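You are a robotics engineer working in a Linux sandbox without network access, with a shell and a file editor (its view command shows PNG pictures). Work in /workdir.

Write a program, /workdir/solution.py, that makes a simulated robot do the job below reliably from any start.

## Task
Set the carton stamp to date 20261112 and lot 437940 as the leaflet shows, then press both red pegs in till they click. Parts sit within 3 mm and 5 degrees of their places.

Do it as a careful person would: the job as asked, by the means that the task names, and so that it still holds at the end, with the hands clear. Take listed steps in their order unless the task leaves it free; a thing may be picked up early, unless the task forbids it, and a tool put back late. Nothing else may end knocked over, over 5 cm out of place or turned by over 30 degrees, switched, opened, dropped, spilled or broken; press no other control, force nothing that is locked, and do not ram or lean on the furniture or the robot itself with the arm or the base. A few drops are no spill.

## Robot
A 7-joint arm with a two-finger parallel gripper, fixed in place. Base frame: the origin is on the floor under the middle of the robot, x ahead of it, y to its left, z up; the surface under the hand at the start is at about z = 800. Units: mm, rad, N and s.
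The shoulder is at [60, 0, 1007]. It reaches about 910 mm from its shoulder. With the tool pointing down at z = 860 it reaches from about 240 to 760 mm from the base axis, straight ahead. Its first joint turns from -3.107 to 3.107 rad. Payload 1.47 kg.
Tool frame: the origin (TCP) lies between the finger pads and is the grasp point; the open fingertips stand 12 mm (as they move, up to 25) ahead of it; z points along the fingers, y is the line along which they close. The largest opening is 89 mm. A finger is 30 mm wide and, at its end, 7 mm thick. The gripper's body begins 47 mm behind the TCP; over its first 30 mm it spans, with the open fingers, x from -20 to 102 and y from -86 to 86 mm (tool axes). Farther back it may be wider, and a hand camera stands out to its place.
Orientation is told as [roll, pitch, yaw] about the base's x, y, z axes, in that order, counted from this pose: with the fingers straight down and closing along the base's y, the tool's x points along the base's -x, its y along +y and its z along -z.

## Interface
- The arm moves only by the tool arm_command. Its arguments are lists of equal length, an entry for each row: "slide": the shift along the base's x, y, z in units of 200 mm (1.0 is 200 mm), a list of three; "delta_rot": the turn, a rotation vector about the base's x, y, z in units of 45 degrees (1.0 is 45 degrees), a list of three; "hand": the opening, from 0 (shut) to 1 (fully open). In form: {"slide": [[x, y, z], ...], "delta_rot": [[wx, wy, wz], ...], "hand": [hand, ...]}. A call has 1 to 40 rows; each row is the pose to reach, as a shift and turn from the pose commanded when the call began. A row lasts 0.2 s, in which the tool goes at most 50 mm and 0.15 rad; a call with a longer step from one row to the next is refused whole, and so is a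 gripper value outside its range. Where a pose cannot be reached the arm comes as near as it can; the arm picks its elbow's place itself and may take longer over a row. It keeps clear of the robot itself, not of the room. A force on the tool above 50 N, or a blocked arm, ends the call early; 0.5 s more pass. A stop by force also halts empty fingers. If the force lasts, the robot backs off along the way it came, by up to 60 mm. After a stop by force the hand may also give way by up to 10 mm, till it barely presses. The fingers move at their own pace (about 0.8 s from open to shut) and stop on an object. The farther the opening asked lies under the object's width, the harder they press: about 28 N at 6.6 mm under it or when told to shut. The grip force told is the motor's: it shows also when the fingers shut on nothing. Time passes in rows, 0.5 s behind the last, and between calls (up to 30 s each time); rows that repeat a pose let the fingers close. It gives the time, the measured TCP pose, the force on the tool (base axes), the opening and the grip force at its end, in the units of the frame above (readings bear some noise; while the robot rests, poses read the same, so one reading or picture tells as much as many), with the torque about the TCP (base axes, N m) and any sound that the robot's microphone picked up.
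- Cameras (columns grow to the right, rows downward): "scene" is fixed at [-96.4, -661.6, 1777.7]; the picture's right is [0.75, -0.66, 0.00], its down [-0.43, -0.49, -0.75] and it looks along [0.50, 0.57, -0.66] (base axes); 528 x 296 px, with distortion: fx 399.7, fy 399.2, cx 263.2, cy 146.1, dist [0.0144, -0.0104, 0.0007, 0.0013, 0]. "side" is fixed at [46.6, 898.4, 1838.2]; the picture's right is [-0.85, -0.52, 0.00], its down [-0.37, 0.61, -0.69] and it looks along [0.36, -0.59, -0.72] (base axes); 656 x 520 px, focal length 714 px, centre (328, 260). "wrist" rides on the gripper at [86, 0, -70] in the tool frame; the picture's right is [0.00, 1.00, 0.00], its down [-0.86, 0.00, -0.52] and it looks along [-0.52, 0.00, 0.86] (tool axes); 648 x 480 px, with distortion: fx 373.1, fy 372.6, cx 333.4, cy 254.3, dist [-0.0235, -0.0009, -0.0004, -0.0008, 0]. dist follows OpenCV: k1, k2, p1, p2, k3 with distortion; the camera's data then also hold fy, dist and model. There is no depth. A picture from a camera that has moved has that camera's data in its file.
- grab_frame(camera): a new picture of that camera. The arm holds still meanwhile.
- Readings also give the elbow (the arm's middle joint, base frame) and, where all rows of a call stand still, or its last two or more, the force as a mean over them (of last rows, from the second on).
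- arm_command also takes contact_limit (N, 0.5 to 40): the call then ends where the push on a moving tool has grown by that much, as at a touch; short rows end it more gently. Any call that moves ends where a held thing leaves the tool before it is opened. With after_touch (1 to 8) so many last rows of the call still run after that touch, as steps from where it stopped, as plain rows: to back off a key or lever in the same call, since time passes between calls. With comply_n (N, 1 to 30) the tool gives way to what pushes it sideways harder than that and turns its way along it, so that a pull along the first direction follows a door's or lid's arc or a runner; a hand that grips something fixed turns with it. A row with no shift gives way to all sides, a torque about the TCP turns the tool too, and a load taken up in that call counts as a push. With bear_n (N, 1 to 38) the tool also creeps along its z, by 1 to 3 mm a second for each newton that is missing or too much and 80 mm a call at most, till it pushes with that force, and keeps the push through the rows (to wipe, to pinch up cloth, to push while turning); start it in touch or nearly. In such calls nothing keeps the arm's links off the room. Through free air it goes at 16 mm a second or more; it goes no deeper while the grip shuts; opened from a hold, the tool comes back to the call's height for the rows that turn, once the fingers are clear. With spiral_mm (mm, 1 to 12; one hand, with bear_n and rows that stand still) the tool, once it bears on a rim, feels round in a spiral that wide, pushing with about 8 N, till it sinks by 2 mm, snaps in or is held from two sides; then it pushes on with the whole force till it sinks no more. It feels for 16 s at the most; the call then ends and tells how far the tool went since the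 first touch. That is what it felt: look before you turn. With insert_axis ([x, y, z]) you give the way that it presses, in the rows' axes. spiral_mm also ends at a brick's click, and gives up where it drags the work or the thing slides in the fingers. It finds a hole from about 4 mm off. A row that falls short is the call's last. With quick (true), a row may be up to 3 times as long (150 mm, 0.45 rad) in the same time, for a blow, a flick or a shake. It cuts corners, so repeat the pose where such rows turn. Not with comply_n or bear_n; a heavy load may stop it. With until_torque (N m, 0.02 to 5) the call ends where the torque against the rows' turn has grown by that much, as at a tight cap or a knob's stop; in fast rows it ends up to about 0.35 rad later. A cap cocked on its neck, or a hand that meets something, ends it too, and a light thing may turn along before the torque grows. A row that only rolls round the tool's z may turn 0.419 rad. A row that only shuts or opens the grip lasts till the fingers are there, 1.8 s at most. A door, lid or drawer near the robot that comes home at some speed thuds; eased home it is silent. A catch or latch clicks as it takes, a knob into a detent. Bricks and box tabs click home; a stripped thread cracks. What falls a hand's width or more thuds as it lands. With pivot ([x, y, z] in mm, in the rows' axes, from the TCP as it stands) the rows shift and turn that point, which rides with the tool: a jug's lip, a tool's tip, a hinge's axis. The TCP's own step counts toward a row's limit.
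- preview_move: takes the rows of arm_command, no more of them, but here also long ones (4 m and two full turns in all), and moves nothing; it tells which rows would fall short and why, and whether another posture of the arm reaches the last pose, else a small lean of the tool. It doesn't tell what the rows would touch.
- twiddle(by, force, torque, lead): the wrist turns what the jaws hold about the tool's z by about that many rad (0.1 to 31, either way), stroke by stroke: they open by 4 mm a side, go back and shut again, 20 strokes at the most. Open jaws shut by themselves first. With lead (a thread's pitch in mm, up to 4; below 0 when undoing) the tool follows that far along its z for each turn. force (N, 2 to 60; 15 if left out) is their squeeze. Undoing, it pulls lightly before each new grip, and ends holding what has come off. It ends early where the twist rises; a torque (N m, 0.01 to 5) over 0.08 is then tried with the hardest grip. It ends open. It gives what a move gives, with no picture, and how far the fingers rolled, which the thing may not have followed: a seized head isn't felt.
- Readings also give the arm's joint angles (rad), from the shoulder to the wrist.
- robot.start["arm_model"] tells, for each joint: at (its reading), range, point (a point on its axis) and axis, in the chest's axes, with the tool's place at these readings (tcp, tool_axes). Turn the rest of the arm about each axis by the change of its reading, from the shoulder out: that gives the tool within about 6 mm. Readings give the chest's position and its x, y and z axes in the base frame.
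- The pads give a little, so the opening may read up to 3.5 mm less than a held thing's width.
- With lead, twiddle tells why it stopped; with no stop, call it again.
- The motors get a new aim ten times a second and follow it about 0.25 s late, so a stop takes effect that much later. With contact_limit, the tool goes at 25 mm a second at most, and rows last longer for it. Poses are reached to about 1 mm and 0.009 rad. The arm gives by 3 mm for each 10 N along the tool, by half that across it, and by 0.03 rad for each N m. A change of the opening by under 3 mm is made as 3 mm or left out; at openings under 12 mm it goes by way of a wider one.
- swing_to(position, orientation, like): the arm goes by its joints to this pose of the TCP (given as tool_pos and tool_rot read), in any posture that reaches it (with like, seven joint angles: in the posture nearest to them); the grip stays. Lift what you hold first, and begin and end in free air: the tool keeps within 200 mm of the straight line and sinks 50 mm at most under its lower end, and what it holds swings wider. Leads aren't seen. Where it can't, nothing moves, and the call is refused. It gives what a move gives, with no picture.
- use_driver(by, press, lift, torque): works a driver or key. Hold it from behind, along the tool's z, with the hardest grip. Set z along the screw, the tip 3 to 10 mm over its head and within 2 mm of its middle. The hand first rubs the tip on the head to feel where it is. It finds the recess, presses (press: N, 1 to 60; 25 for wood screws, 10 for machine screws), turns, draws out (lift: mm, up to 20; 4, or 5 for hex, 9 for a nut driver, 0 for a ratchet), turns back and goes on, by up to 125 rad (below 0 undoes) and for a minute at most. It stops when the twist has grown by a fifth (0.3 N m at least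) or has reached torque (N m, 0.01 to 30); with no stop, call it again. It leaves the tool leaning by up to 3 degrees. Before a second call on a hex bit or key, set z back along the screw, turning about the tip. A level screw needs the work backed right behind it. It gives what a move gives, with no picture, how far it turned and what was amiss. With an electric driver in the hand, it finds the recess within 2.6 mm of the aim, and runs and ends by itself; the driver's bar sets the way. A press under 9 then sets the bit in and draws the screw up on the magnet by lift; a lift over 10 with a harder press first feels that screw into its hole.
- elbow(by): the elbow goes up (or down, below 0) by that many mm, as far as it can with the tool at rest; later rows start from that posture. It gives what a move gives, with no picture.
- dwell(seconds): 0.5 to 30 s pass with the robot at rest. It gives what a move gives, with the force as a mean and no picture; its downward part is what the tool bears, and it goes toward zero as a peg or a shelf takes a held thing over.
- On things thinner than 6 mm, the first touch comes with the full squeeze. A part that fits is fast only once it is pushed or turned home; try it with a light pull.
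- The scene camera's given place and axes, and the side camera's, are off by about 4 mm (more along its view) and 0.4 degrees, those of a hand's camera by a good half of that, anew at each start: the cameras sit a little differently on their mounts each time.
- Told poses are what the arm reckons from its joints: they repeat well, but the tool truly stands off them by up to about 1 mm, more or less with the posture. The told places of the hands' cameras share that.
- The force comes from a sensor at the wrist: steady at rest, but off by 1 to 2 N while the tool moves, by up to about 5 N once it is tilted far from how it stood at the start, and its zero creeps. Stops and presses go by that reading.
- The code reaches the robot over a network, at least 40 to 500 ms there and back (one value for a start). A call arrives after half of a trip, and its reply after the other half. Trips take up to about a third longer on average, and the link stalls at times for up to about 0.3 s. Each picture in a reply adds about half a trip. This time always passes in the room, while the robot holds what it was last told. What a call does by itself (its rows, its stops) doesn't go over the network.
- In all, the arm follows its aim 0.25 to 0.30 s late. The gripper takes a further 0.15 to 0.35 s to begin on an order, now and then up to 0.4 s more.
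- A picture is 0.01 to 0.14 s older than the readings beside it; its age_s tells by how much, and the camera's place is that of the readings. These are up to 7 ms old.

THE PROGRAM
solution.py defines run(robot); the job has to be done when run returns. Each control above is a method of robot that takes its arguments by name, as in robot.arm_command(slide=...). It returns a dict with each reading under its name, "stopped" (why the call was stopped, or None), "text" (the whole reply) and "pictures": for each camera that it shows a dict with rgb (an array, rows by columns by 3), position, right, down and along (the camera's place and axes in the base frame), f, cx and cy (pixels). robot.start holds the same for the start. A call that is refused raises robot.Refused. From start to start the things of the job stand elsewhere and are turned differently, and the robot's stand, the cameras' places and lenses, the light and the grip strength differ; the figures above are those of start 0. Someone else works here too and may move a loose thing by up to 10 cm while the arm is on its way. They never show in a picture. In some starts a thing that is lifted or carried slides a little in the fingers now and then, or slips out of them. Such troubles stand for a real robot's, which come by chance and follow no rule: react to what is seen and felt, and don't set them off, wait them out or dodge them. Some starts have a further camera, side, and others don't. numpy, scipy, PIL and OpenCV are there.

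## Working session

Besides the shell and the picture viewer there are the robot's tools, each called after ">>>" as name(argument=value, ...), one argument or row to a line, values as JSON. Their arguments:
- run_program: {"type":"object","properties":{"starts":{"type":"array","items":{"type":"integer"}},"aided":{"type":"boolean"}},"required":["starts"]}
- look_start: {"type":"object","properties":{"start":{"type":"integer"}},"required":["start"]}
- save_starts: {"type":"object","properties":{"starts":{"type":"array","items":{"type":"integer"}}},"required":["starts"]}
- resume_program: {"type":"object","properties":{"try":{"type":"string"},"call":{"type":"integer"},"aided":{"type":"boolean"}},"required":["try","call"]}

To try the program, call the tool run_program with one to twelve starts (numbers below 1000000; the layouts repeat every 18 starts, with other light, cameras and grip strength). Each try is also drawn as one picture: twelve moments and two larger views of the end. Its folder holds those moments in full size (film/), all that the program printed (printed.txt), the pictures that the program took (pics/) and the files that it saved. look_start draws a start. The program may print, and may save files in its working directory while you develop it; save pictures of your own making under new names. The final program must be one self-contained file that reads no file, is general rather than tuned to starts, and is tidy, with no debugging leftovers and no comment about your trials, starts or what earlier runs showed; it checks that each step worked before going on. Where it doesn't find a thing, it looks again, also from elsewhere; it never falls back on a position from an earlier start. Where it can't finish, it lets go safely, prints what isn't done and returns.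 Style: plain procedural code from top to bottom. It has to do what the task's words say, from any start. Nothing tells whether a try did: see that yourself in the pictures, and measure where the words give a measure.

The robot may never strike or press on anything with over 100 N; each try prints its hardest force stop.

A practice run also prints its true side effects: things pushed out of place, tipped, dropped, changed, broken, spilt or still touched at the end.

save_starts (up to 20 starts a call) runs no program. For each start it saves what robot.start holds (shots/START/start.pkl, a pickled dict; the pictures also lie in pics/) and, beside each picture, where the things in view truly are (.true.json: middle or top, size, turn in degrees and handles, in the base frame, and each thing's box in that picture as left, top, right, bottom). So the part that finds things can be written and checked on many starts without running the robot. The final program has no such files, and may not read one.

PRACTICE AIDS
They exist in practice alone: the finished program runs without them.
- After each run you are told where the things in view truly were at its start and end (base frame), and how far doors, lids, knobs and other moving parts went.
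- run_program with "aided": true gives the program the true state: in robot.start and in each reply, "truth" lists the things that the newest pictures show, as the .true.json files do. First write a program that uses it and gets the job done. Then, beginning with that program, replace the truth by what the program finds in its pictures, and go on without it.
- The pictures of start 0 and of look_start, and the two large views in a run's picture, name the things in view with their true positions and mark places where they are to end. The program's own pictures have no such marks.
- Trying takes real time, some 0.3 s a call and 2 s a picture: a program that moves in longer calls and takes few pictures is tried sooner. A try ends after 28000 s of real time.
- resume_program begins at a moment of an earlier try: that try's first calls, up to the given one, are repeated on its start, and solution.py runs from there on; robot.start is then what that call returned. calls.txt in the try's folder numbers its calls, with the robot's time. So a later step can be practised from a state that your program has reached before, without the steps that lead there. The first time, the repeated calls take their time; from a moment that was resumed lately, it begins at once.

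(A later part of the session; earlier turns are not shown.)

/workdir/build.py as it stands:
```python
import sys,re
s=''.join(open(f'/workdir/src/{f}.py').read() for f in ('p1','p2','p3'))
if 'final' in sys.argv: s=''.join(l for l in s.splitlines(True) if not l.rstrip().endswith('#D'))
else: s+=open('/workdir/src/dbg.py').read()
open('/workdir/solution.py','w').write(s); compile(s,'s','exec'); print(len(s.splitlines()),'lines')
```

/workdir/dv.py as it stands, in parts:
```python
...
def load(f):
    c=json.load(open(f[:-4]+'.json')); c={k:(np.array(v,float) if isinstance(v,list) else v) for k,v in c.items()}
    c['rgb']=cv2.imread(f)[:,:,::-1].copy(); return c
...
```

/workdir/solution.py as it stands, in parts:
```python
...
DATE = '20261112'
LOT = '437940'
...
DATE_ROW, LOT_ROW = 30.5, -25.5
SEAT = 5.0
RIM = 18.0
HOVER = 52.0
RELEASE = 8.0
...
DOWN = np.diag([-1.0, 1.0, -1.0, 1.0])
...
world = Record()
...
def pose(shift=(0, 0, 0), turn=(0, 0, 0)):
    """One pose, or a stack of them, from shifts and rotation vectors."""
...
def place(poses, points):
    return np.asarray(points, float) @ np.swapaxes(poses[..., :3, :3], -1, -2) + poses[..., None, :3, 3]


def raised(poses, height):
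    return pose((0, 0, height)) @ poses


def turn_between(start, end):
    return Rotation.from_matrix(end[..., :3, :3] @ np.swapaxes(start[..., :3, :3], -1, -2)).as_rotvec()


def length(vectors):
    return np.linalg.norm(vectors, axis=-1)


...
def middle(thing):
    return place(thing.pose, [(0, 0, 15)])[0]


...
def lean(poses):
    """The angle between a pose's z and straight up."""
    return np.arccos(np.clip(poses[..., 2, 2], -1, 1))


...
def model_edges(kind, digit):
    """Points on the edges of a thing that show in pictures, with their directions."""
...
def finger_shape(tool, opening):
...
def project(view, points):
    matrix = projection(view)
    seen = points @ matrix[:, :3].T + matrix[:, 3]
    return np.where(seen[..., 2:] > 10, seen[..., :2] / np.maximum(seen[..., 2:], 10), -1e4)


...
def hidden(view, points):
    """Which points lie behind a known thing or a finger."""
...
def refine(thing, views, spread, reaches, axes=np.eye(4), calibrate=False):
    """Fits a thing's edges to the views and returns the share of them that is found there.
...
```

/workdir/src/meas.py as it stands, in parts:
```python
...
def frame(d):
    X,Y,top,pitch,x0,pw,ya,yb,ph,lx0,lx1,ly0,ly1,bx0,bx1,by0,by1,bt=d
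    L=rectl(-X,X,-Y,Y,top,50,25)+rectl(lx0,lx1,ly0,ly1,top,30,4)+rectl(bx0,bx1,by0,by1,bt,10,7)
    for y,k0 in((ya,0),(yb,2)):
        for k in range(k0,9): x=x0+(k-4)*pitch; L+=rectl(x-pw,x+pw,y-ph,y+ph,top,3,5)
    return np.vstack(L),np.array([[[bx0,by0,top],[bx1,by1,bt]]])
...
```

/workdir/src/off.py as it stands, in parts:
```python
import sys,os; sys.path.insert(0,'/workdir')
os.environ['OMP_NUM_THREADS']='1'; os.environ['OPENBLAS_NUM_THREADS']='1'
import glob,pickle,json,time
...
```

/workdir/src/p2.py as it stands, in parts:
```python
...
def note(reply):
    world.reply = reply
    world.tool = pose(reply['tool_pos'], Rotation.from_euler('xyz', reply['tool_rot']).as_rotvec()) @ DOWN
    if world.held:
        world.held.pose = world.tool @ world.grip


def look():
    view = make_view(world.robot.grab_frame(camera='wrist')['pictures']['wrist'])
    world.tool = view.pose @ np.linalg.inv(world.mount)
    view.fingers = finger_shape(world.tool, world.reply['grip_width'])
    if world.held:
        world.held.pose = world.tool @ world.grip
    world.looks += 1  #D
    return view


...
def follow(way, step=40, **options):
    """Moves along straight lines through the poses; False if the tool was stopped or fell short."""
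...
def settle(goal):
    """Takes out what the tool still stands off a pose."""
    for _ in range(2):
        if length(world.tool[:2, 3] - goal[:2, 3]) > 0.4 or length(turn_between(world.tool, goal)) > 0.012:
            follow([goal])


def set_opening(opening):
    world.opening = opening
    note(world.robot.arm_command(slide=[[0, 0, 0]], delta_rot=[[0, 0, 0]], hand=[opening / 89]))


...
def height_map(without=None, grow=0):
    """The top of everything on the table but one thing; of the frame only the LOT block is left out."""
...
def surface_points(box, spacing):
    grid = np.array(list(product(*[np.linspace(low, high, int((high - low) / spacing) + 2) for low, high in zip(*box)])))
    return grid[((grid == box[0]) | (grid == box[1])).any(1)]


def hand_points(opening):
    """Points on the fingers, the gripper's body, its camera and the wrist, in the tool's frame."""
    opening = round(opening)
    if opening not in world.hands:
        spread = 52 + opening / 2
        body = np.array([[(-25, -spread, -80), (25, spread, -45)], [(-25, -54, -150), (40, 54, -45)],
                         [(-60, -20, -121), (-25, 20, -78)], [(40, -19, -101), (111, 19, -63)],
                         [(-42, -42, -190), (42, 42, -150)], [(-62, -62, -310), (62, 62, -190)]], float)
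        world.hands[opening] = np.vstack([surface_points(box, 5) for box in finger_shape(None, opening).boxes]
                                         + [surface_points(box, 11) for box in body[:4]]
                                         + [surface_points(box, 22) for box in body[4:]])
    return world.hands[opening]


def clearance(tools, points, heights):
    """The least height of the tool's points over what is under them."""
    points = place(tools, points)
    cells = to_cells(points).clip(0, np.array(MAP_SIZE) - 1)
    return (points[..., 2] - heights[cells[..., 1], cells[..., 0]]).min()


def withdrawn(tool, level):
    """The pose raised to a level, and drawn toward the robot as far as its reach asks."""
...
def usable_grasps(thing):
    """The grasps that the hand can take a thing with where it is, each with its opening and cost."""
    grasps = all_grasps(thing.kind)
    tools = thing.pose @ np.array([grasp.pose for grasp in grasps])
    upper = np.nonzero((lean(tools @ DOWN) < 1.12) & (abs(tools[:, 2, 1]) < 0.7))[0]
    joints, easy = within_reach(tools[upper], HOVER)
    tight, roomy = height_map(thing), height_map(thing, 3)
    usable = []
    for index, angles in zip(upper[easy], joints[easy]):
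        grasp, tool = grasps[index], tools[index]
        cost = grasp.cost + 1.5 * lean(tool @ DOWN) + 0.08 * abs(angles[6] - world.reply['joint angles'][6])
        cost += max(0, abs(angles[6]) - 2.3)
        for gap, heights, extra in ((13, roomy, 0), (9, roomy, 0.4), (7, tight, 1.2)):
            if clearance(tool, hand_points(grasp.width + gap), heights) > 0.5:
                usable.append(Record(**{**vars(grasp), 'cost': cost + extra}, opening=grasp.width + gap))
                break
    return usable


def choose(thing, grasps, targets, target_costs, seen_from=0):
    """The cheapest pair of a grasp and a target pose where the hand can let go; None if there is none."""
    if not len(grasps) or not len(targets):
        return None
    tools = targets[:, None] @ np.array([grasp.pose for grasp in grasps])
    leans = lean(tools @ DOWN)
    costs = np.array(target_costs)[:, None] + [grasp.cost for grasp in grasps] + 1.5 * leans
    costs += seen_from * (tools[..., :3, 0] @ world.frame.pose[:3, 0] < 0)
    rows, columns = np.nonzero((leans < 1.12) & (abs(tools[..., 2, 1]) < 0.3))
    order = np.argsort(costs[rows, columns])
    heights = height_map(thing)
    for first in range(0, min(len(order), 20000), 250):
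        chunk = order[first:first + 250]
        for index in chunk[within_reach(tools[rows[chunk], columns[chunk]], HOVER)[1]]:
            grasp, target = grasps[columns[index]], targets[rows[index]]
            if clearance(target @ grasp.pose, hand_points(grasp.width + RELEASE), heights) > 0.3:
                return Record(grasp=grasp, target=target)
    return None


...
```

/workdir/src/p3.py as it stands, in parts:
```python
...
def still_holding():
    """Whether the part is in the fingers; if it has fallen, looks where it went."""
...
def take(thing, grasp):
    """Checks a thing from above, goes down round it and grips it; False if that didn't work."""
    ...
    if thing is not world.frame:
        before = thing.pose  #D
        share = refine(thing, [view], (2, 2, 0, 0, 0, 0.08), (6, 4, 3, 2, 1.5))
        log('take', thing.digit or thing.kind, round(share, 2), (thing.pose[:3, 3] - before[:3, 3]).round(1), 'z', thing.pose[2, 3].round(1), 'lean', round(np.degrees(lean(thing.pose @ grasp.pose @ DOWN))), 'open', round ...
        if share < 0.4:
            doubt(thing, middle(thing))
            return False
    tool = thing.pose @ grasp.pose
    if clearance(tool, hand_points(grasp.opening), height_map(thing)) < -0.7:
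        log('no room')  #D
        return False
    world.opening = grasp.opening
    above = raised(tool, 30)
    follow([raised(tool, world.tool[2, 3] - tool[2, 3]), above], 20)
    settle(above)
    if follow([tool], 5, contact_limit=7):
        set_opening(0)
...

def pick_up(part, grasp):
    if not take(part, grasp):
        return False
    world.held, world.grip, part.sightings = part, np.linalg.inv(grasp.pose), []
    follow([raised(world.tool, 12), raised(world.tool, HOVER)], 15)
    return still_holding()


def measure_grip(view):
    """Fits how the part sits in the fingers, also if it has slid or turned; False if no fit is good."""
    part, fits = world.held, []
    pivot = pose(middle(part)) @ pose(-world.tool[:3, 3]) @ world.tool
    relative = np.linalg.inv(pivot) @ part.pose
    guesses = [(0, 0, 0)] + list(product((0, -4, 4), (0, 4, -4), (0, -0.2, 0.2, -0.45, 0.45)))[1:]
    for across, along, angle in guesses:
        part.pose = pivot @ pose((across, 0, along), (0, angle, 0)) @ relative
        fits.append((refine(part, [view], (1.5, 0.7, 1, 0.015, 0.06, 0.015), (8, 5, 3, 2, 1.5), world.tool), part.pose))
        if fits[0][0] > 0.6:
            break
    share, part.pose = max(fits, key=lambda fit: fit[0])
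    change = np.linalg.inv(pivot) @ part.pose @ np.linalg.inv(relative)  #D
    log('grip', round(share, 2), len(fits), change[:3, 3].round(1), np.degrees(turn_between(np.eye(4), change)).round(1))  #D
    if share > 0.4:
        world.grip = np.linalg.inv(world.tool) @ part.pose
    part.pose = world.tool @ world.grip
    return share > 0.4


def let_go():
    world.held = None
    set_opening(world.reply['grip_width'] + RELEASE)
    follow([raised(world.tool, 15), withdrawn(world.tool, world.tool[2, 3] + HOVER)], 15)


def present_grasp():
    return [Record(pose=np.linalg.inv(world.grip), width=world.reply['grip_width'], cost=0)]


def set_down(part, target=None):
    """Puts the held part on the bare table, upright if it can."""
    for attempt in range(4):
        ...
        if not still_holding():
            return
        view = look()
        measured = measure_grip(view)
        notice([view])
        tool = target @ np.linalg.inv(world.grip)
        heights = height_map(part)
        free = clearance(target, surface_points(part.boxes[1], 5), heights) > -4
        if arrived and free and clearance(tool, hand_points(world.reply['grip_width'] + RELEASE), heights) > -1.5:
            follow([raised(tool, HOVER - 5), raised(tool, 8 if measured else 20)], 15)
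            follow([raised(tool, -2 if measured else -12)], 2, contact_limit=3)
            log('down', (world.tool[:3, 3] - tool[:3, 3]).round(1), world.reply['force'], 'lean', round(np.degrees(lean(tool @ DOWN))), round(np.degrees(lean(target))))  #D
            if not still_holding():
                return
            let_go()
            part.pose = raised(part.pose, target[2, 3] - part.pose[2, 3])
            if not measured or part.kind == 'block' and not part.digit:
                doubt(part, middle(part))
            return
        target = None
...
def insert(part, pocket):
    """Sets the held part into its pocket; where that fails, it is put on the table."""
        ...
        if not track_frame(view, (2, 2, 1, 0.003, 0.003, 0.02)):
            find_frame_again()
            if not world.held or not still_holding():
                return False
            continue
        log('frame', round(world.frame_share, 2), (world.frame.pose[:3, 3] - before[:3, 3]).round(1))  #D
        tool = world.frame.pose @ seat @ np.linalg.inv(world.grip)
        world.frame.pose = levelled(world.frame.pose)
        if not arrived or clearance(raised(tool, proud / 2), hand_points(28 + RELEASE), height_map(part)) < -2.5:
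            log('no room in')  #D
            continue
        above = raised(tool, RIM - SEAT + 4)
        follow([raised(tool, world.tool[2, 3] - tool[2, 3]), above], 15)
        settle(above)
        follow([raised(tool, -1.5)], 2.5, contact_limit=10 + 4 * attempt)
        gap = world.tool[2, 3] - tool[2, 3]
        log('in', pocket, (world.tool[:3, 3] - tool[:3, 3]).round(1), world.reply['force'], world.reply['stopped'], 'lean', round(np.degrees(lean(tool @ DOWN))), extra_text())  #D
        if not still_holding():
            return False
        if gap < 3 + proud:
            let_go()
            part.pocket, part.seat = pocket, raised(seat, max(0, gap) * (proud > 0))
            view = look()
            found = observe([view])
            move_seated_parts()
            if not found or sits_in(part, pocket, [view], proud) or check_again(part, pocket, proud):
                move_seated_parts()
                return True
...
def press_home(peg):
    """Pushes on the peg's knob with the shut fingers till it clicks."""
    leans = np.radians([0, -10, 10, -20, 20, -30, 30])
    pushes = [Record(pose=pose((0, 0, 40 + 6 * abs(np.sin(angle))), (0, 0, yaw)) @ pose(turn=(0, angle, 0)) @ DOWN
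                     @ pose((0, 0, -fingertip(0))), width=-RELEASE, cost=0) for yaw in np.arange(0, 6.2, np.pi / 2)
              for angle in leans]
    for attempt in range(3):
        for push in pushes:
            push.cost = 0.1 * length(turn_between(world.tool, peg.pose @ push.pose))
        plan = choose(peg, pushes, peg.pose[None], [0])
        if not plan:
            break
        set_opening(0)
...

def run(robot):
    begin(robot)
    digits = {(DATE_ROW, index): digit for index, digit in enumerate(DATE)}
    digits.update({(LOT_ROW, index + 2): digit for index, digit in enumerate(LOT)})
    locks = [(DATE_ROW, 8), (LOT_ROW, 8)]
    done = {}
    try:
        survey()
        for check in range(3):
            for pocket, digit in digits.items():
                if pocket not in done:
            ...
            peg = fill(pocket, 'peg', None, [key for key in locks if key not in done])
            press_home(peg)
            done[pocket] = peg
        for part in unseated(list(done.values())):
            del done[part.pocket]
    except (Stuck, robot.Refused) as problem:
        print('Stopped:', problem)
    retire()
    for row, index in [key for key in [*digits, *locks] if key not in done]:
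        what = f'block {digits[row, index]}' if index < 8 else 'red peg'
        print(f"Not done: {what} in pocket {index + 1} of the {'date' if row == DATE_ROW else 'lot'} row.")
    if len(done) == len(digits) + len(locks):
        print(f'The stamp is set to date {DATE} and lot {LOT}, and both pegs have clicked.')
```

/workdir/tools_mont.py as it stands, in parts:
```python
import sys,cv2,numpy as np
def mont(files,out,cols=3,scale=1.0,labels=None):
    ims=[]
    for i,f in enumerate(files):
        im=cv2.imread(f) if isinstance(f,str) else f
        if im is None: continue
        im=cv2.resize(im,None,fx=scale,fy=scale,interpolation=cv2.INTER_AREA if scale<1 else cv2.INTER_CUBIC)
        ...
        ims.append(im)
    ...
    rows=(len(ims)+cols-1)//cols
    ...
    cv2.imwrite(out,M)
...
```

View /workdir/runs/009_start3/film.png

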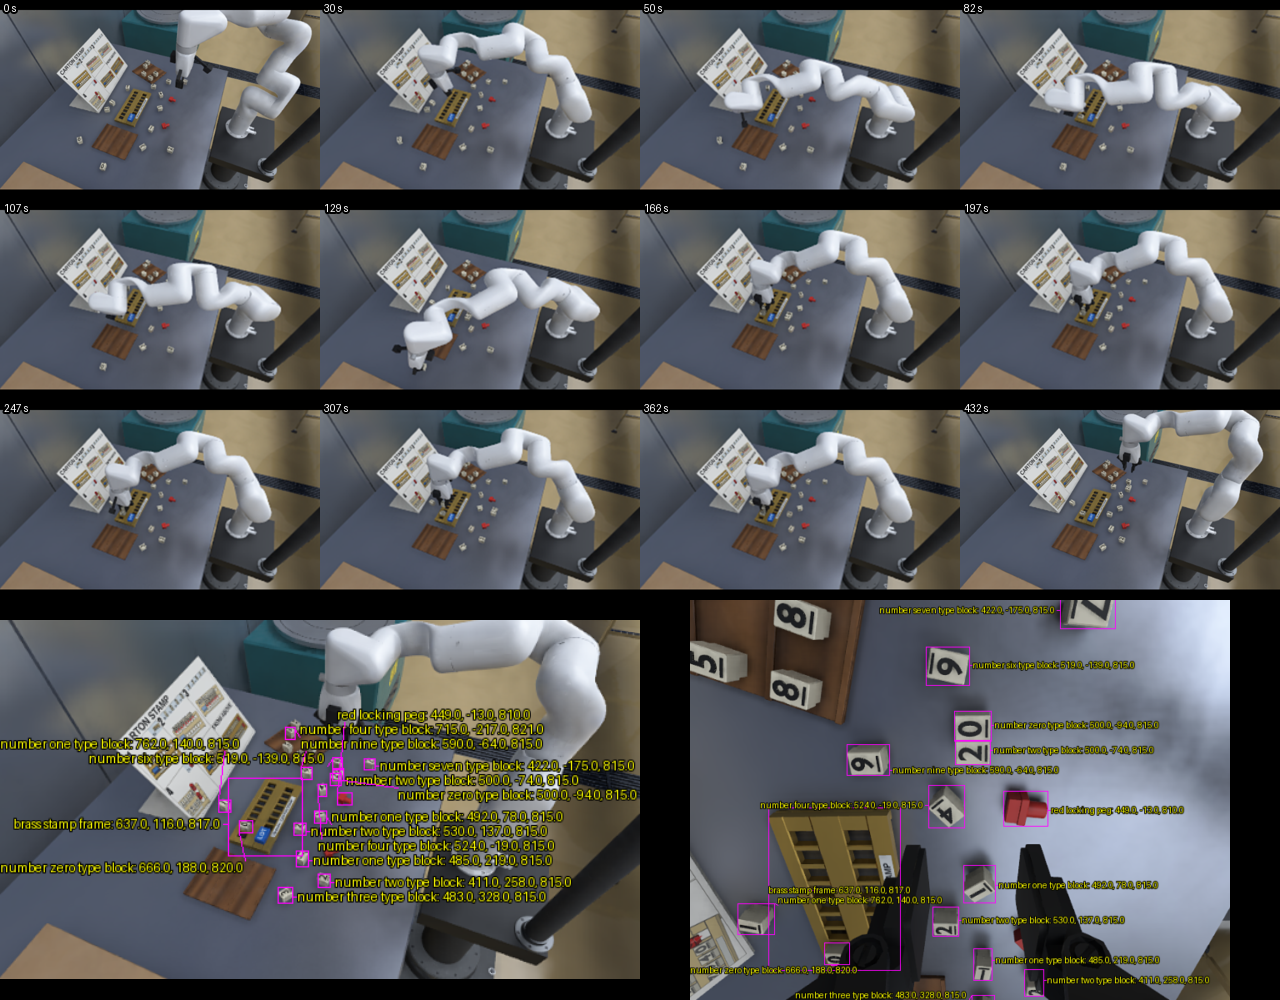

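```bash
cd /workdir && cat > tr.sh <<'EOF'
#!/bin/bash
cat runs/$1/trace.txt | sed 's/stopped in row \([0-9]*\): the force on the tool changed by as much as was asked; the commanded pose now lies on the row.s line, as far along as the tool got/TOUCH\1/g; s/stops so far: //' | grep -v "SHORT TOUCH" | cut -c1-${2:-150}
EOF
chmod +x tr.sh; ./tr.sh 009_start3 | grep -v "frame 0\.\|SHORT None" | head -78
```

```text
0s L0 find_frame [636. 110.] 3.22 2
23s L9 find_frame [634. 115.] 6.82 9
23s L9 leaflet [823.  20.] 4.02
23s L9 carton [652. 602.] 2.05
23s L9 board [630. 337.] 5.18
23s L9 board [ 674. -192.] 5.04
38s L13 frame [637.5 115.4] 0.74 [-3.1 -0.6 -1.5] [0.01 0.05]
38s L13 parts 7 1 4 2 0 2 0 6 5 1? 4 5 9? 2? 8 8 1 3 peg? peg? block? block? block? block? block?
45s L14 take 2 0.74 [ 0.6 -0.9  0. ] z 800.6 lean 31 open 41
61s L15 grip 0.74 1 [-0.3 -0.  -0.1] [-0.2  0.8  0.1]
65s L15 in (30.5, 0) [-0.4  1.5 -0.5] [2.0, 2.4, 1.9] None lean 31 []
68s L16 sits 0.8 [-0.1  0.8  0.2] 1.6
71s L17 take 0 0.81 [ 0.  -0.1  0. ] z 799.8 lean 31 open 41
82s L18 grip 0.69 1 [-0.8  0.2  0.5] [-0.3  0.9  0.2]
86s L18 in (30.5, 1) [ 0.2  0.1 11.6] [-0.4, 0.1, 0.7] TOUCH7 lean 29 ["TOUCH7"]
89s L19 grip 0.73 1 [-0.4 -0.   0.6] [-0.1  0.1  0.2]
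93s L19 in (30.5, 1) [ 0.5  0.3 10.4] [-0.2, -0.4, 1.1] TOUCH8 lean 29 ["TOUCH8"]
96s L20 grip 0.75 1 [-0.2  0.   0.2] [-0.  -0.   0.2]
100s L20 in (30.5, 1) [ 0.3  0.4 10.3] [-0.5, -0.3, 1.6] TOUCH8 lean 29 ["TOUCH8"]
103s L21 grip 0.76 1 [-0.   0.1  0.1] [-0.2  0.   0.1]
107s L21 in (30.5, 1) [ 0.6  0.  10.4] [-5.7, -1.5, 18.5] None lean 29 []
110s L22 grip 0.72 1 [-0.  -0.   0.1] [-0.1 -0.   0.1]
114s L22 in (30.5, 1) [0.4 0.2 9.8] [-4.8, -2.0, 16.6] None lean 29 []
118s L23 grip 0.7 1 [-0.1  0.   0. ] [-0.1  0.1  0. ]
120s L23 SHORT stopped in row 4: the force on the tool passed its limit at 50 N (the readings are from after the stop); the commanded pose is now the 
121s L23 down [ 0.2 -0.4 10.5] [-0.3, -0.1, 0.8] lean 29 0
127s L24 take 0 0.85 [-0.1  0.2  0. ] z 800.1 lean 10 open 41
139s L25 grip 0.61 45 [-1.1  0.3  0.9] [ 0.  10.3  0.2]
144s L25 in (30.5, 1) [ 0.6 -1.4  2.7] [0.7, -1.9, 0.2] TOUCH7 lean 0 ['1, the hardest at 50 N', "TOUCH7"]
148s L26 sits 0.83 [-0.4  0.6 -0.3] 1.8
150s L27 take 2 0.86 [0.1 0.  0. ] z 800.8 lean 2 open 41
160s L28 grip 0.66 45 [-3.2  0.3  3.4] [-0.1  3.3  0.2]
166s L28 in (30.5, 2) [ 0.3  0.2 10. ] [0.3, -0.1, 0.4] TOUCH7 lean 3 ['1, the hardest at 50 N', "TOUCH7"]
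168s L29 grip 0.68 1 [ 0.2  0.  -0.1] [-0.1  0.2  0.2]
174s L29 in (30.5, 2) [0.7 2.5 7.4] [-0.1, 0.1, 0.3] TOUCH8 lean 3 ['1, the hardest at 50 N', "TOUCH8"]
177s L30 grip 0.68 1 [ 0. -0. -0.] [ 0.  -0.   0.1]
181s L30 in (30.5, 2) [ 0.9  0.3 10.1] [-4.8, -1.3, 15.6] None lean 3 ['1, the hardest at 50 N']
184s L31 grip 0.71 1 [ 0.1 -0.  -0.1] [0.1 0.1 0. ]
189s L31 in (30.5, 2) [0.8 2.7 7.4] [-3.4, 1.4, 12.1] None lean 4 ['1, the hardest at 50 N']
191s L32 grip 0.68 1 [ 0.  0. -0.] [ 0.1 -0.2  0. ]
197s L32 in (30.5, 2) [0.5 2.4 7.4] [-3.7, 1.3, 12.2] None lean 3 ['1, the hardest at 50 N']
202s L33 grip 0.66 1 [-0.   0.   0.1] [ 0.1 -0.  -0.1]
205s L33 down [ 0.3 -0.  -1.8] [0.2, 0.0, 0.1] lean 3 0
218s L37 identify block 2 0.92 [0.82 0.81 0.8  0.77 0.52] [733.8   4.  815.3] [ 0.02 -0.02  1.  ]
223s L38 take 2 0.75 [-0.1 -0.1  0. ] z 799.5 lean 1 open 41
233s L39 grip 0.68 1 [-1.2 -0.1  0.1] [ 0.  -0.9 -0. ]
237s L39 in (30.5, 2) [ 0.9  0.  13.5] [0.2, -0.3, 1.1] TOUCH6 lean 1 ['1, the hardest at 50 N', "TOUCH6"]
239s L40 grip 0.7 1 [-1.1 -0.1  1. ] [ 0.1  3.4 -0.2]
244s L40 in (30.5, 2) [ 0.6 -0.  12.4] [-0.6, -0.6, 1.6] TOUCH8 lean 3 ['1, the hardest at 50 N', "TOUCH8"]
246s L41 grip 0.69 1 [-0.4 -0.1  0.4] [ 0.1  0.3 -0. ]
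250s L41 in (30.5, 2) [ 0.9  0.2 10.9] [0.5, -0.3, 0.8] TOUCH8 lean 3 ['1, the hardest at 50 N', "TOUCH8"]
252s L42 grip 0.71 1 [-0.2 -0.   0.2] [0.  0.1 0. ]
256s L42 in (30.5, 2) [ 0.5  0.2 10.3] [-8.6, -3.2, 18.0] None lean 3 ['1, the hardest at 50 N']
259s L43 grip 0.71 1 [ 0. -0. -0.] [ 0.  -0.1  0. ]
263s L43 in (30.5, 2) [ 0.7 -0.1 10.2] [-6.8, -2.3, 17.6] None lean 3 ['1, the hardest at 50 N']
268s L44 grip 0.71 1 [-0. -0.  0.] [-0.   0.1  0. ]
271s L44 down [ 0.  -0.3 -1.6] [0.2, 0.1, 0.0] lean 3 0
284s L48 identify block 2 0.93 [0.97 0.96 0.96 0.96 0.57] [733.8   4.4 815.5] [-0.02 -0.    1.  ]
284s L48 gone block 0 [529. 142. 814.] [0.]
290s L49 take 2 0.79 [0.  0.1 0. ] z 800.1 lean 0 open 41
300s L50 grip 0.64 45 [-3.4  0.3  2.6] [-0.1  2.1  0.1]
304s L50 in (30.5, 2) [ 0.2 -0.6  9.7] [0.0, 0.3, 0.8] TOUCH8 lean 2 ['1, the hardest at 50 N', "TOUCH8"]
307s L51 grip 0.61 1 [ 0.4 -0.  -0.4] [-0.   0.1  0.1]
312s L51 in (30.5, 2) [0.6 2.5 7.8] [-4.6, 1.6, 12.9] None lean 2 ['1, the hardest at 50 N']
314s L52 grip 0.65 1 [ 0.1  0.  -0.2] [-0.1 -0.1  0.2]
319s L52 in (30.5, 2) [1.  2.2 8. ] [-4.7, 1.3, 12.6] None lean 2 ['1, the hardest at 50 N']
321s L53 grip 0.65 1 [ 0.1 -0.  -0.1] [ 0.  -0.   0.1]
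325s L53 in (30.5, 2) [0.8 2.3 7.9] [-6.4, 1.2, 13.7] None lean 2 ['1, the hardest at 50 N']
328s L54 grip 0.69 1 [-0. -0. -0.] [-0.   0.   0.1]
332s L54 in (30.5, 2) [0.7 2.2 7.5] [-4.1, 1.8, 12.7] None lean 2 ['1, the hardest at 50 N']
336s L55 grip 0.63 1 [-0.  0.  0.] [ 0.1  0.1 -0.1]
339s L55 down [-0.2 -0.3 -1.8] [0.0, 0.0, 0.0] lean 2 0
343s L56 changed
345s L57 take 2 0.71 [-0.  0.  0.] z 800.0 lean 0 open 41
356s L58 grip 0.58 45 [-3.4  0.3  3.2] [-0.1 -3.3  0.3]
362s L58 in (30.5, 2) [1.1 0.3 8.4] [-0.7, 0.2, 0.8] TOUCH8 lean 3 ['1, the hardest at 50 N', "TOUCH8"]
365s L59 grip 0.55 45 [ 0.5  0.1 -0.5] [-0.2  0.1  0.1]
371s L59 in (30.5, 2) [0.7 0.3 9. ] [-0.9, 0.3, 0.9] TOUCH8 lean 3 ['1, the hardest at 50 N', "TOUCH8"]
```

```bash
cd /workdir && cat > pm.py <<'EOF'
import sys,glob
from tools_mont import mont
fs=sorted(glob.glob(f'/workdir/runs/{sys.argv[1]}/pics/*wrist.png'),key=lambda f:int(f.split('/')[-1].split('_')[0]))
idx=[]
for a in sys.argv[4:]:
    idx+= list(range(int(a.split('-')[0]),int(a.split('-')[-1])+1))
idx=[i for i in idx if i<len(fs)]
mont([fs[i] for i in idx],'/workdir/view/a.png',int(sys.argv[2]),float(sys.argv[3]),[f'L{i}' for i in idx])
EOF
python3 pm.py 009_start3 4 0.7 16 18 22-28 33 38 39
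```

```text
(no output)
```

View /workdir/view/a.png

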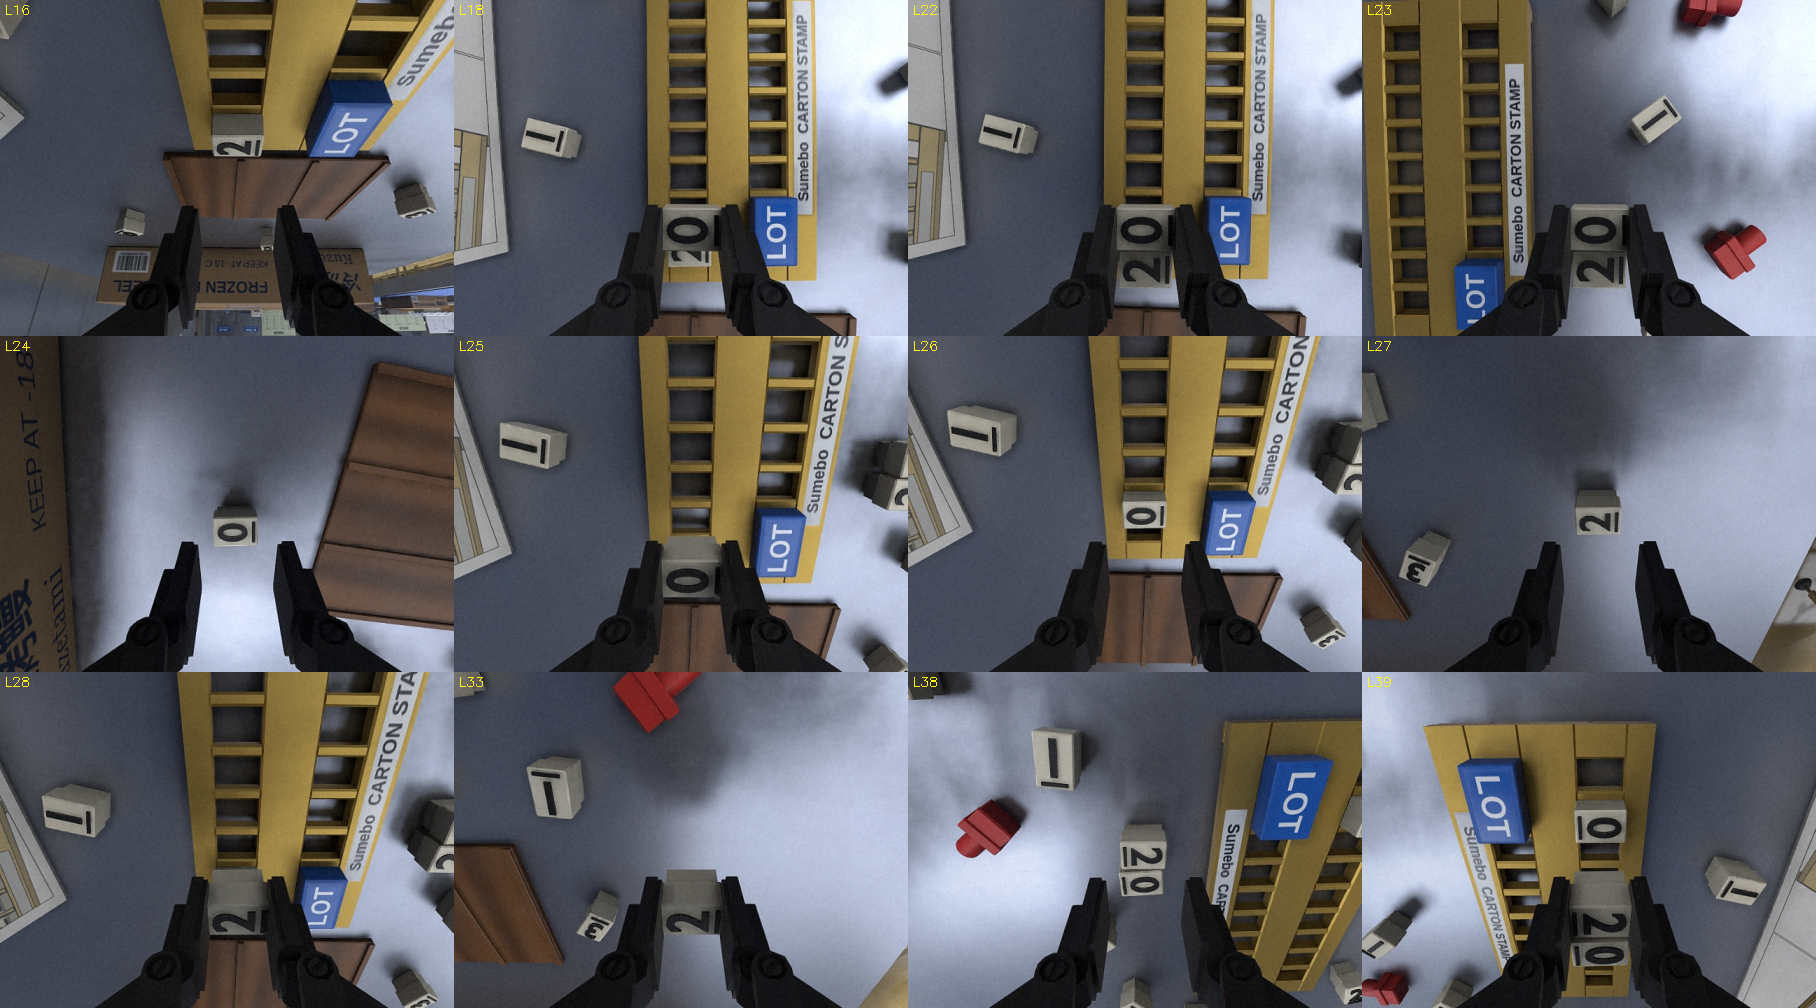

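```bash
cd /workdir
python3 - <<'EOF'
import re
p2=open('src/p2.py').read()
old=p2[p2.index('def hand_points(opening):'):p2.index('def clearance(')]
new='''def hand_points(opening, gap=0):
    """Points on the gripper, its camera and the wrist, in the tool's frame, as the fingers open by a gap."""
    key = round(opening), round(gap)
    if key not in world.hands:
        spread = 52 + (opening + gap) / 2
        body = np.array([[(-25, -spread, -80), (25, spread, -45)], [(-25, -54, -150), (40, 54, -45)],
                         [(-60, -20, -121), (-25, 20, -78)], [(40, -19, -101), (111, 19, -63)],
                         [(-42, -42, -190), (42, 42, -150)], [(-62, -62, -310), (62, 62, -190)]], float)
        fingers = np.vstack([finger_shape(None, width).boxes for width in (opening - 3, opening + gap)])
        world.hands[key] = np.vstack([surface_points(box, 5) for box in fingers]
                                     + [surface_points(box, 11) for box in body[:4]]
                                     + [surface_points(box, 22) for box in body[4:]])
    return world.hands[key]


'''
p2=p2.replace(old,new)
p2=p2.replace("hand_points(grasp.width + gap)","hand_points(grasp.width, gap)").replace("hand_points(grasp.width + RELEASE)","hand_points(grasp.width, RELEASE)")
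p2=p2.replace('''def set_opening(opening):''','''def ease_off(rest):
    """Lifts the aim till the tool barely presses; the arm is springy, so the tool itself stays."""
    for _ in range(4):
        push = world.reply['force'][2] - rest
        if push > 2.5:
            follow([raised(world.tool, 0.4 * push)], 5)


def set_opening(opening):''')
open('src/p2.py','w').write(p2)

p3=open('src/p3.py').read()
p3=p3.replace("clearance(tool, hand_points(grasp.opening), height_map(thing))","clearance(tool, hand_points(grasp.width, grasp.opening - grasp.width), height_map(thing))")
p3=p3.replace("hand_points(world.reply['grip_width'] + RELEASE)","hand_points(world.reply['grip_width'], RELEASE)")
old=p3[p3.index('def pick_up('):p3.index('def let_go(')]
new='''def pick_up(part, grasp):
    if not take(part, grasp):
        return False
    view = look()
    planned = part.pose @ grasp.pose
    off = np.linalg.inv(world.tool) @ planned
    world.grip = pose(off[:3, 3] * (1, 0, 1), turn_between(np.eye(4), off) * (0, 1, 0)) @ np.linalg.inv(grasp.pose)
    part.pose, part.sightings = world.tool @ world.grip, []
    before = part.pose  #D
    share = refine(part, [view], (1, 1, 0, 0, 0, 0), (5, 3, 2, 1.5))
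    log('gripped', round(share, 2), (np.linalg.inv(world.tool) @ part.pose - np.linalg.inv(world.tool) @ before)[:3, 3].round(1), off[:3, 3].round(1), np.degrees(turn_between(np.eye(4), off)).round(1), world.reply['grip_width'])  #D
    keep('A', part=part.pose, nominal=before, kind=part.kind, digit=part.digit, tool=world.tool)  #D
    world.held, world.grip, world.grip_share = part, np.linalg.inv(world.tool) @ part.pose, share
    follow([raised(world.tool, 12), raised(world.tool, HOVER)], 15)
    return still_holding()


def measure_grip(view):
    """Fits how the part sits in the fingers where it has slid or turned; False if no fit is good."""
    part, fits = world.held, []
    before = part.pose
    keep('B', part=part.pose, kind=part.kind, digit=part.digit, tool=world.tool)  #D
    share = refine(part, [view], (1, 0.5, 0, 0, 0, 0), (5, 3, 2, 1.5), world.tool)
    moved, part.pose = length(part.pose[:3, 3] - before[:3, 3]), before
    log('grip', round(share, 2), round(world.grip_share, 2), round(moved, 1))  #D
    if moved < 0.8 and share > 0.75 * world.grip_share:
        return True
    pivot = pose(middle(part)) @ pose(-world.tool[:3, 3]) @ world.tool
    relative = np.linalg.inv(pivot) @ part.pose
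    for across, along, angle in product((0, -4, 4), (0, 4, -4), (0, -0.2, 0.2, -0.45, 0.45)):
        part.pose = pivot @ pose((across, 0, along), (0, angle, 0)) @ relative
        fits.append((refine(part, [view], (1.5, 0.7, 1, 0.015, 0.06, 0.015), (8, 5, 3, 2, 1.5), world.tool), part.pose))
    best, part.pose = max(fits, key=lambda fit: fit[0])
    change = np.linalg.inv(pivot) @ part.pose @ np.linalg.inv(relative)  #D
    log('SLID', round(best, 2), change[:3, 3].round(1), np.degrees(turn_between(np.eye(4), change)).round(1))  #D
    if best > 0.4 and (moved > 0.8 or best > share + 0.25):
        world.grip, world.grip_share = np.linalg.inv(world.tool) @ part.pose, best
    part.pose = world.tool @ world.grip
    return best > 0.4


'''
p3=p3.replace(old,new)
p3=p3.replace('''            follow([raised(tool, HOVER - 5), raised(tool, 8 if measured else 20)], 15)
            follow([raised(tool, -2 if measured else -12)], 2, contact_limit=3)
''','''            follow([raised(tool, HOVER - 5), raised(tool, 25)], 15)
            follow([raised(tool, -2 if measured else -12)], 4, contact_limit=4)
''')
old=p3[p3.index("        if not arrived or clearance(raised(tool, proud / 2)"):p3.index("        if gap < 3 + proud:")]
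new='''        if not arrived or clearance(raised(tool, 3), hand_points(28, RELEASE), height_map(part)) < -2.5:
            log('no room in')  #D
            continue
        above = raised(tool, RIM - SEAT + 5)
        follow([raised(tool, world.tool[2, 3] - tool[2, 3]), above], 15)
        settle(above)
        rest = world.reply['force'][2]
        local = lambda: (world.frame.pose[:3, :3].T @ (world.tool[:3, 3] - tool[:3, 3])).round(1)  #D
        at = local()  #D
        follow([raised(tool, -1.5)], 2.5, contact_limit=6)
        log('in', pocket, at, local(), world.reply['force'], 'lean', round(np.degrees(lean(tool @ DOWN))), extra_text())  #D
        if world.tool[2, 3] - tool[2, 3] > 2.5 + proud:
            note(world.robot.arm_command(slide=[[0, 0, 0]] * 2, delta_rot=[[0, 0, 0]] * 2, hand=[0, 0],
                                         bear_n=8, spiral_mm=4, insert_axis=[0, 0, -1]))
            log('spiral', local(), world.reply['force'], extra_text())  #D
        gap = world.tool[2, 3] - tool[2, 3]
        ease_off(rest)
        if not still_holding():
            return False
'''
p3=p3.replace(old,new)
p3=p3.replace("width=-RELEASE, cost=0","width=0, cost=0")
p3=p3.replace("        follow([raised(world.tool, 15), withdrawn(world.tool, world.tool[2, 3] + HOVER)], 15)\n        if clicked:","        ease_off(rest)\n        follow([raised(world.tool, 15), withdrawn(world.tool, world.tool[2, 3] + HOVER)], 15)\n        if clicked:")
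p3=p3.replace("def run(robot):\n","def run(robot):\n    robot = recorded(robot)  #D\n")
old=p3[p3.index("    for row, index in [key for key"):]
new='''    missing = [f"{'date' if row == DATE_ROW else 'lot'} {index + 1}" for row, index in [*digits, *locks]
               if (row, index) not in done]
    if missing:
        print('Not done, by row and pocket:', ', '.join(missing))
    else:
        print(f'The stamp is set to date {DATE} and lot {LOT}, and both pegs have clicked.')
'''
p3=p3.replace(old,new)
open('src/p3.py','w').write(p3)
EOF
cat > src/dbg.py <<'EOF'


import builtins, time, pickle
def log(*a):
    line = f"{world.reply['clock']:.0f}s L{getattr(world, 'looks', 0)} " + ' '.join(str(x) for x in a)
    if globals().get('REPLAY'): return builtins.print(line[:200]) if world.reply['clock'] >= REPLAY[0] else None
    with open('trace.txt', 'a') as f: f.write(line + '\n')
def print(*a):
    if a[0] in ('find_frame', 'leaflet', 'carton', 'board', 'gone', 'identify'): log(*a)
    else: builtins.print(*a)
def extra_text():
    keys = ('clock', 'tool_', 'force', 'torque', 'grip_', 'grasp_', 'joint', 'elbow', 'chest')
    return [l for l in world.reply['text'].split('\n') if not l.startswith(keys)]
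def keep(tag, **k):
    if globals().get('REPLAY'): return
    with open('keep.pkl', 'ab') as f: pickle.dump(dict(k, tag=tag, look=world.looks, error=world.camera_error, frame=world.frame.pose, cream=world.cream, width=world.reply['grip_width']), f)
class recorded:
    def __init__(s, robot):
        s.robot, s.start, s.Refused = robot, robot.start, robot.Refused
        s.dump(dict(robot.start))
    def dump(s, x):
        if globals().get('REPLAY'): return
        with open('replies.pkl', 'ab') as f: pickle.dump(x, f)
    def __getattr__(s, name):
        def call(**k):
            r = getattr(s.robot, name)(**k)
            s.dump((name, k, {key: ({c: {a: b for a, b in p.items() if a != 'rgb'} for c, p in v.items()} if key == 'pictures' else v) for key, v in r.items()}))
            return r
        return call
EOF
cat > src/replay.py <<'EOF'
"""exec this; replay(run, since, until) reruns the program on recorded replies till it diverges or the clock passes until."""
import sys,os,glob,pickle; sys.path.insert(0,'/workdir')
os.environ['OMP_NUM_THREADS']='1'; os.environ['OPENBLAS_NUM_THREADS']='1'
import cv2, numpy as np
from tools_mont import mont
def loadall(f):
    out=[]
    with open(f,'rb') as h:
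        while True:
            try: out.append(pickle.load(h))
            except EOFError: return out
def pics(run): return sorted(glob.glob(f'/workdir/runs/{run}/pics/*wrist.png'),key=lambda f:int(f.split('/')[-1].split('_')[0]))
class Halt(BaseException): pass
class Fake:
    class Refused(Exception): pass
    def __init__(s,run,until):
        L=loadall(f'/workdir/runs/{run}/replies.pkl'); s.start=L[0]; s.L=L[1:]; s.p=pics(run)[1:]; s.until=until
    def __getattr__(s,name):
        def call(**k):
            if not s.L: raise Halt('end')
            n,k0,r=s.L.pop(0)
            if n!=name: raise Halt(f'diverged at {r.get("clock")}: {name} vs {n}')
            if name=='grab_frame': r['pictures']['wrist']['rgb']=cv2.imread(s.p.pop(0))[:,:,::-1].copy()
            elif r['clock']>s.until: raise Halt('until')
            return r
        return call
def replay(run_,since=0,until=1e9,src=None):
    g=globals(); exec(compile(open(src or f'/workdir/runs/{run_}/solution.py').read(),'sol','exec'),g); g['REPLAY']=[since]
    try: g['run'](Fake(run_,until))
    except Halt as e: builtins.print('HALT',e); return e
def overlay(v,ths,s=1,crop=None,half=60):
    im=cv2.resize(v.rgb,None,fx=s,fy=s,interpolation=cv2.INTER_CUBIC)
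    for t in ths:
        if t.known:
            P=place(t.pose,model_edges(t.kind,t.digit)[:,:3]); uv=project(v,P[~hidden(v,P)])
            for u in uv: cv2.circle(im,tuple(np.round((u+.5)*s-.5).astype(int).tolist()),1 if s>2 else 0,(0,255,0),-1)
        else:
            u=project(v,middle(t)); cv2.circle(im,tuple(np.round(u*s).astype(int).tolist()),20*s,(255,0,255),1)
    if crop is not None:
        h=half*s; c=(project(v,np.array(crop,float))*s).astype(int).clip(h,np.array(im.shape[1::-1])-h); im=im[c[1]-h:c[1]+h,c[0]-h:c[0]+h]
    return np.ascontiguousarray(im[:,:,::-1])
EOF
python3 build.py && grep -n "hand_points" solution.py
```

```text
1553 lines
800:def hand_points(opening, gap=0):
841:    points = hand_points(max(world.opening, world.reply['grip_width']))
907:            if clearance(tool, hand_points(grasp.width, gap), heights) > 0.5:
928:            if clearance(target @ grasp.pose, hand_points(grasp.width, RELEASE), heights) > 0.3:
971:    heights, points = height_map(world.held, 15), hand_points(45)
1154:    if clearance(tool, hand_points(grasp.width, grasp.opening - grasp.width), height_map(thing)) < -0.7:
1241:        if arrived and free and clearance(tool, hand_points(world.reply['grip_width'], RELEASE), heights) > -1.5:
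1291:        if not arrived or clearance(raised(tool, 3), hand_points(28, RELEASE), height_map(part)) < -2.5:
```

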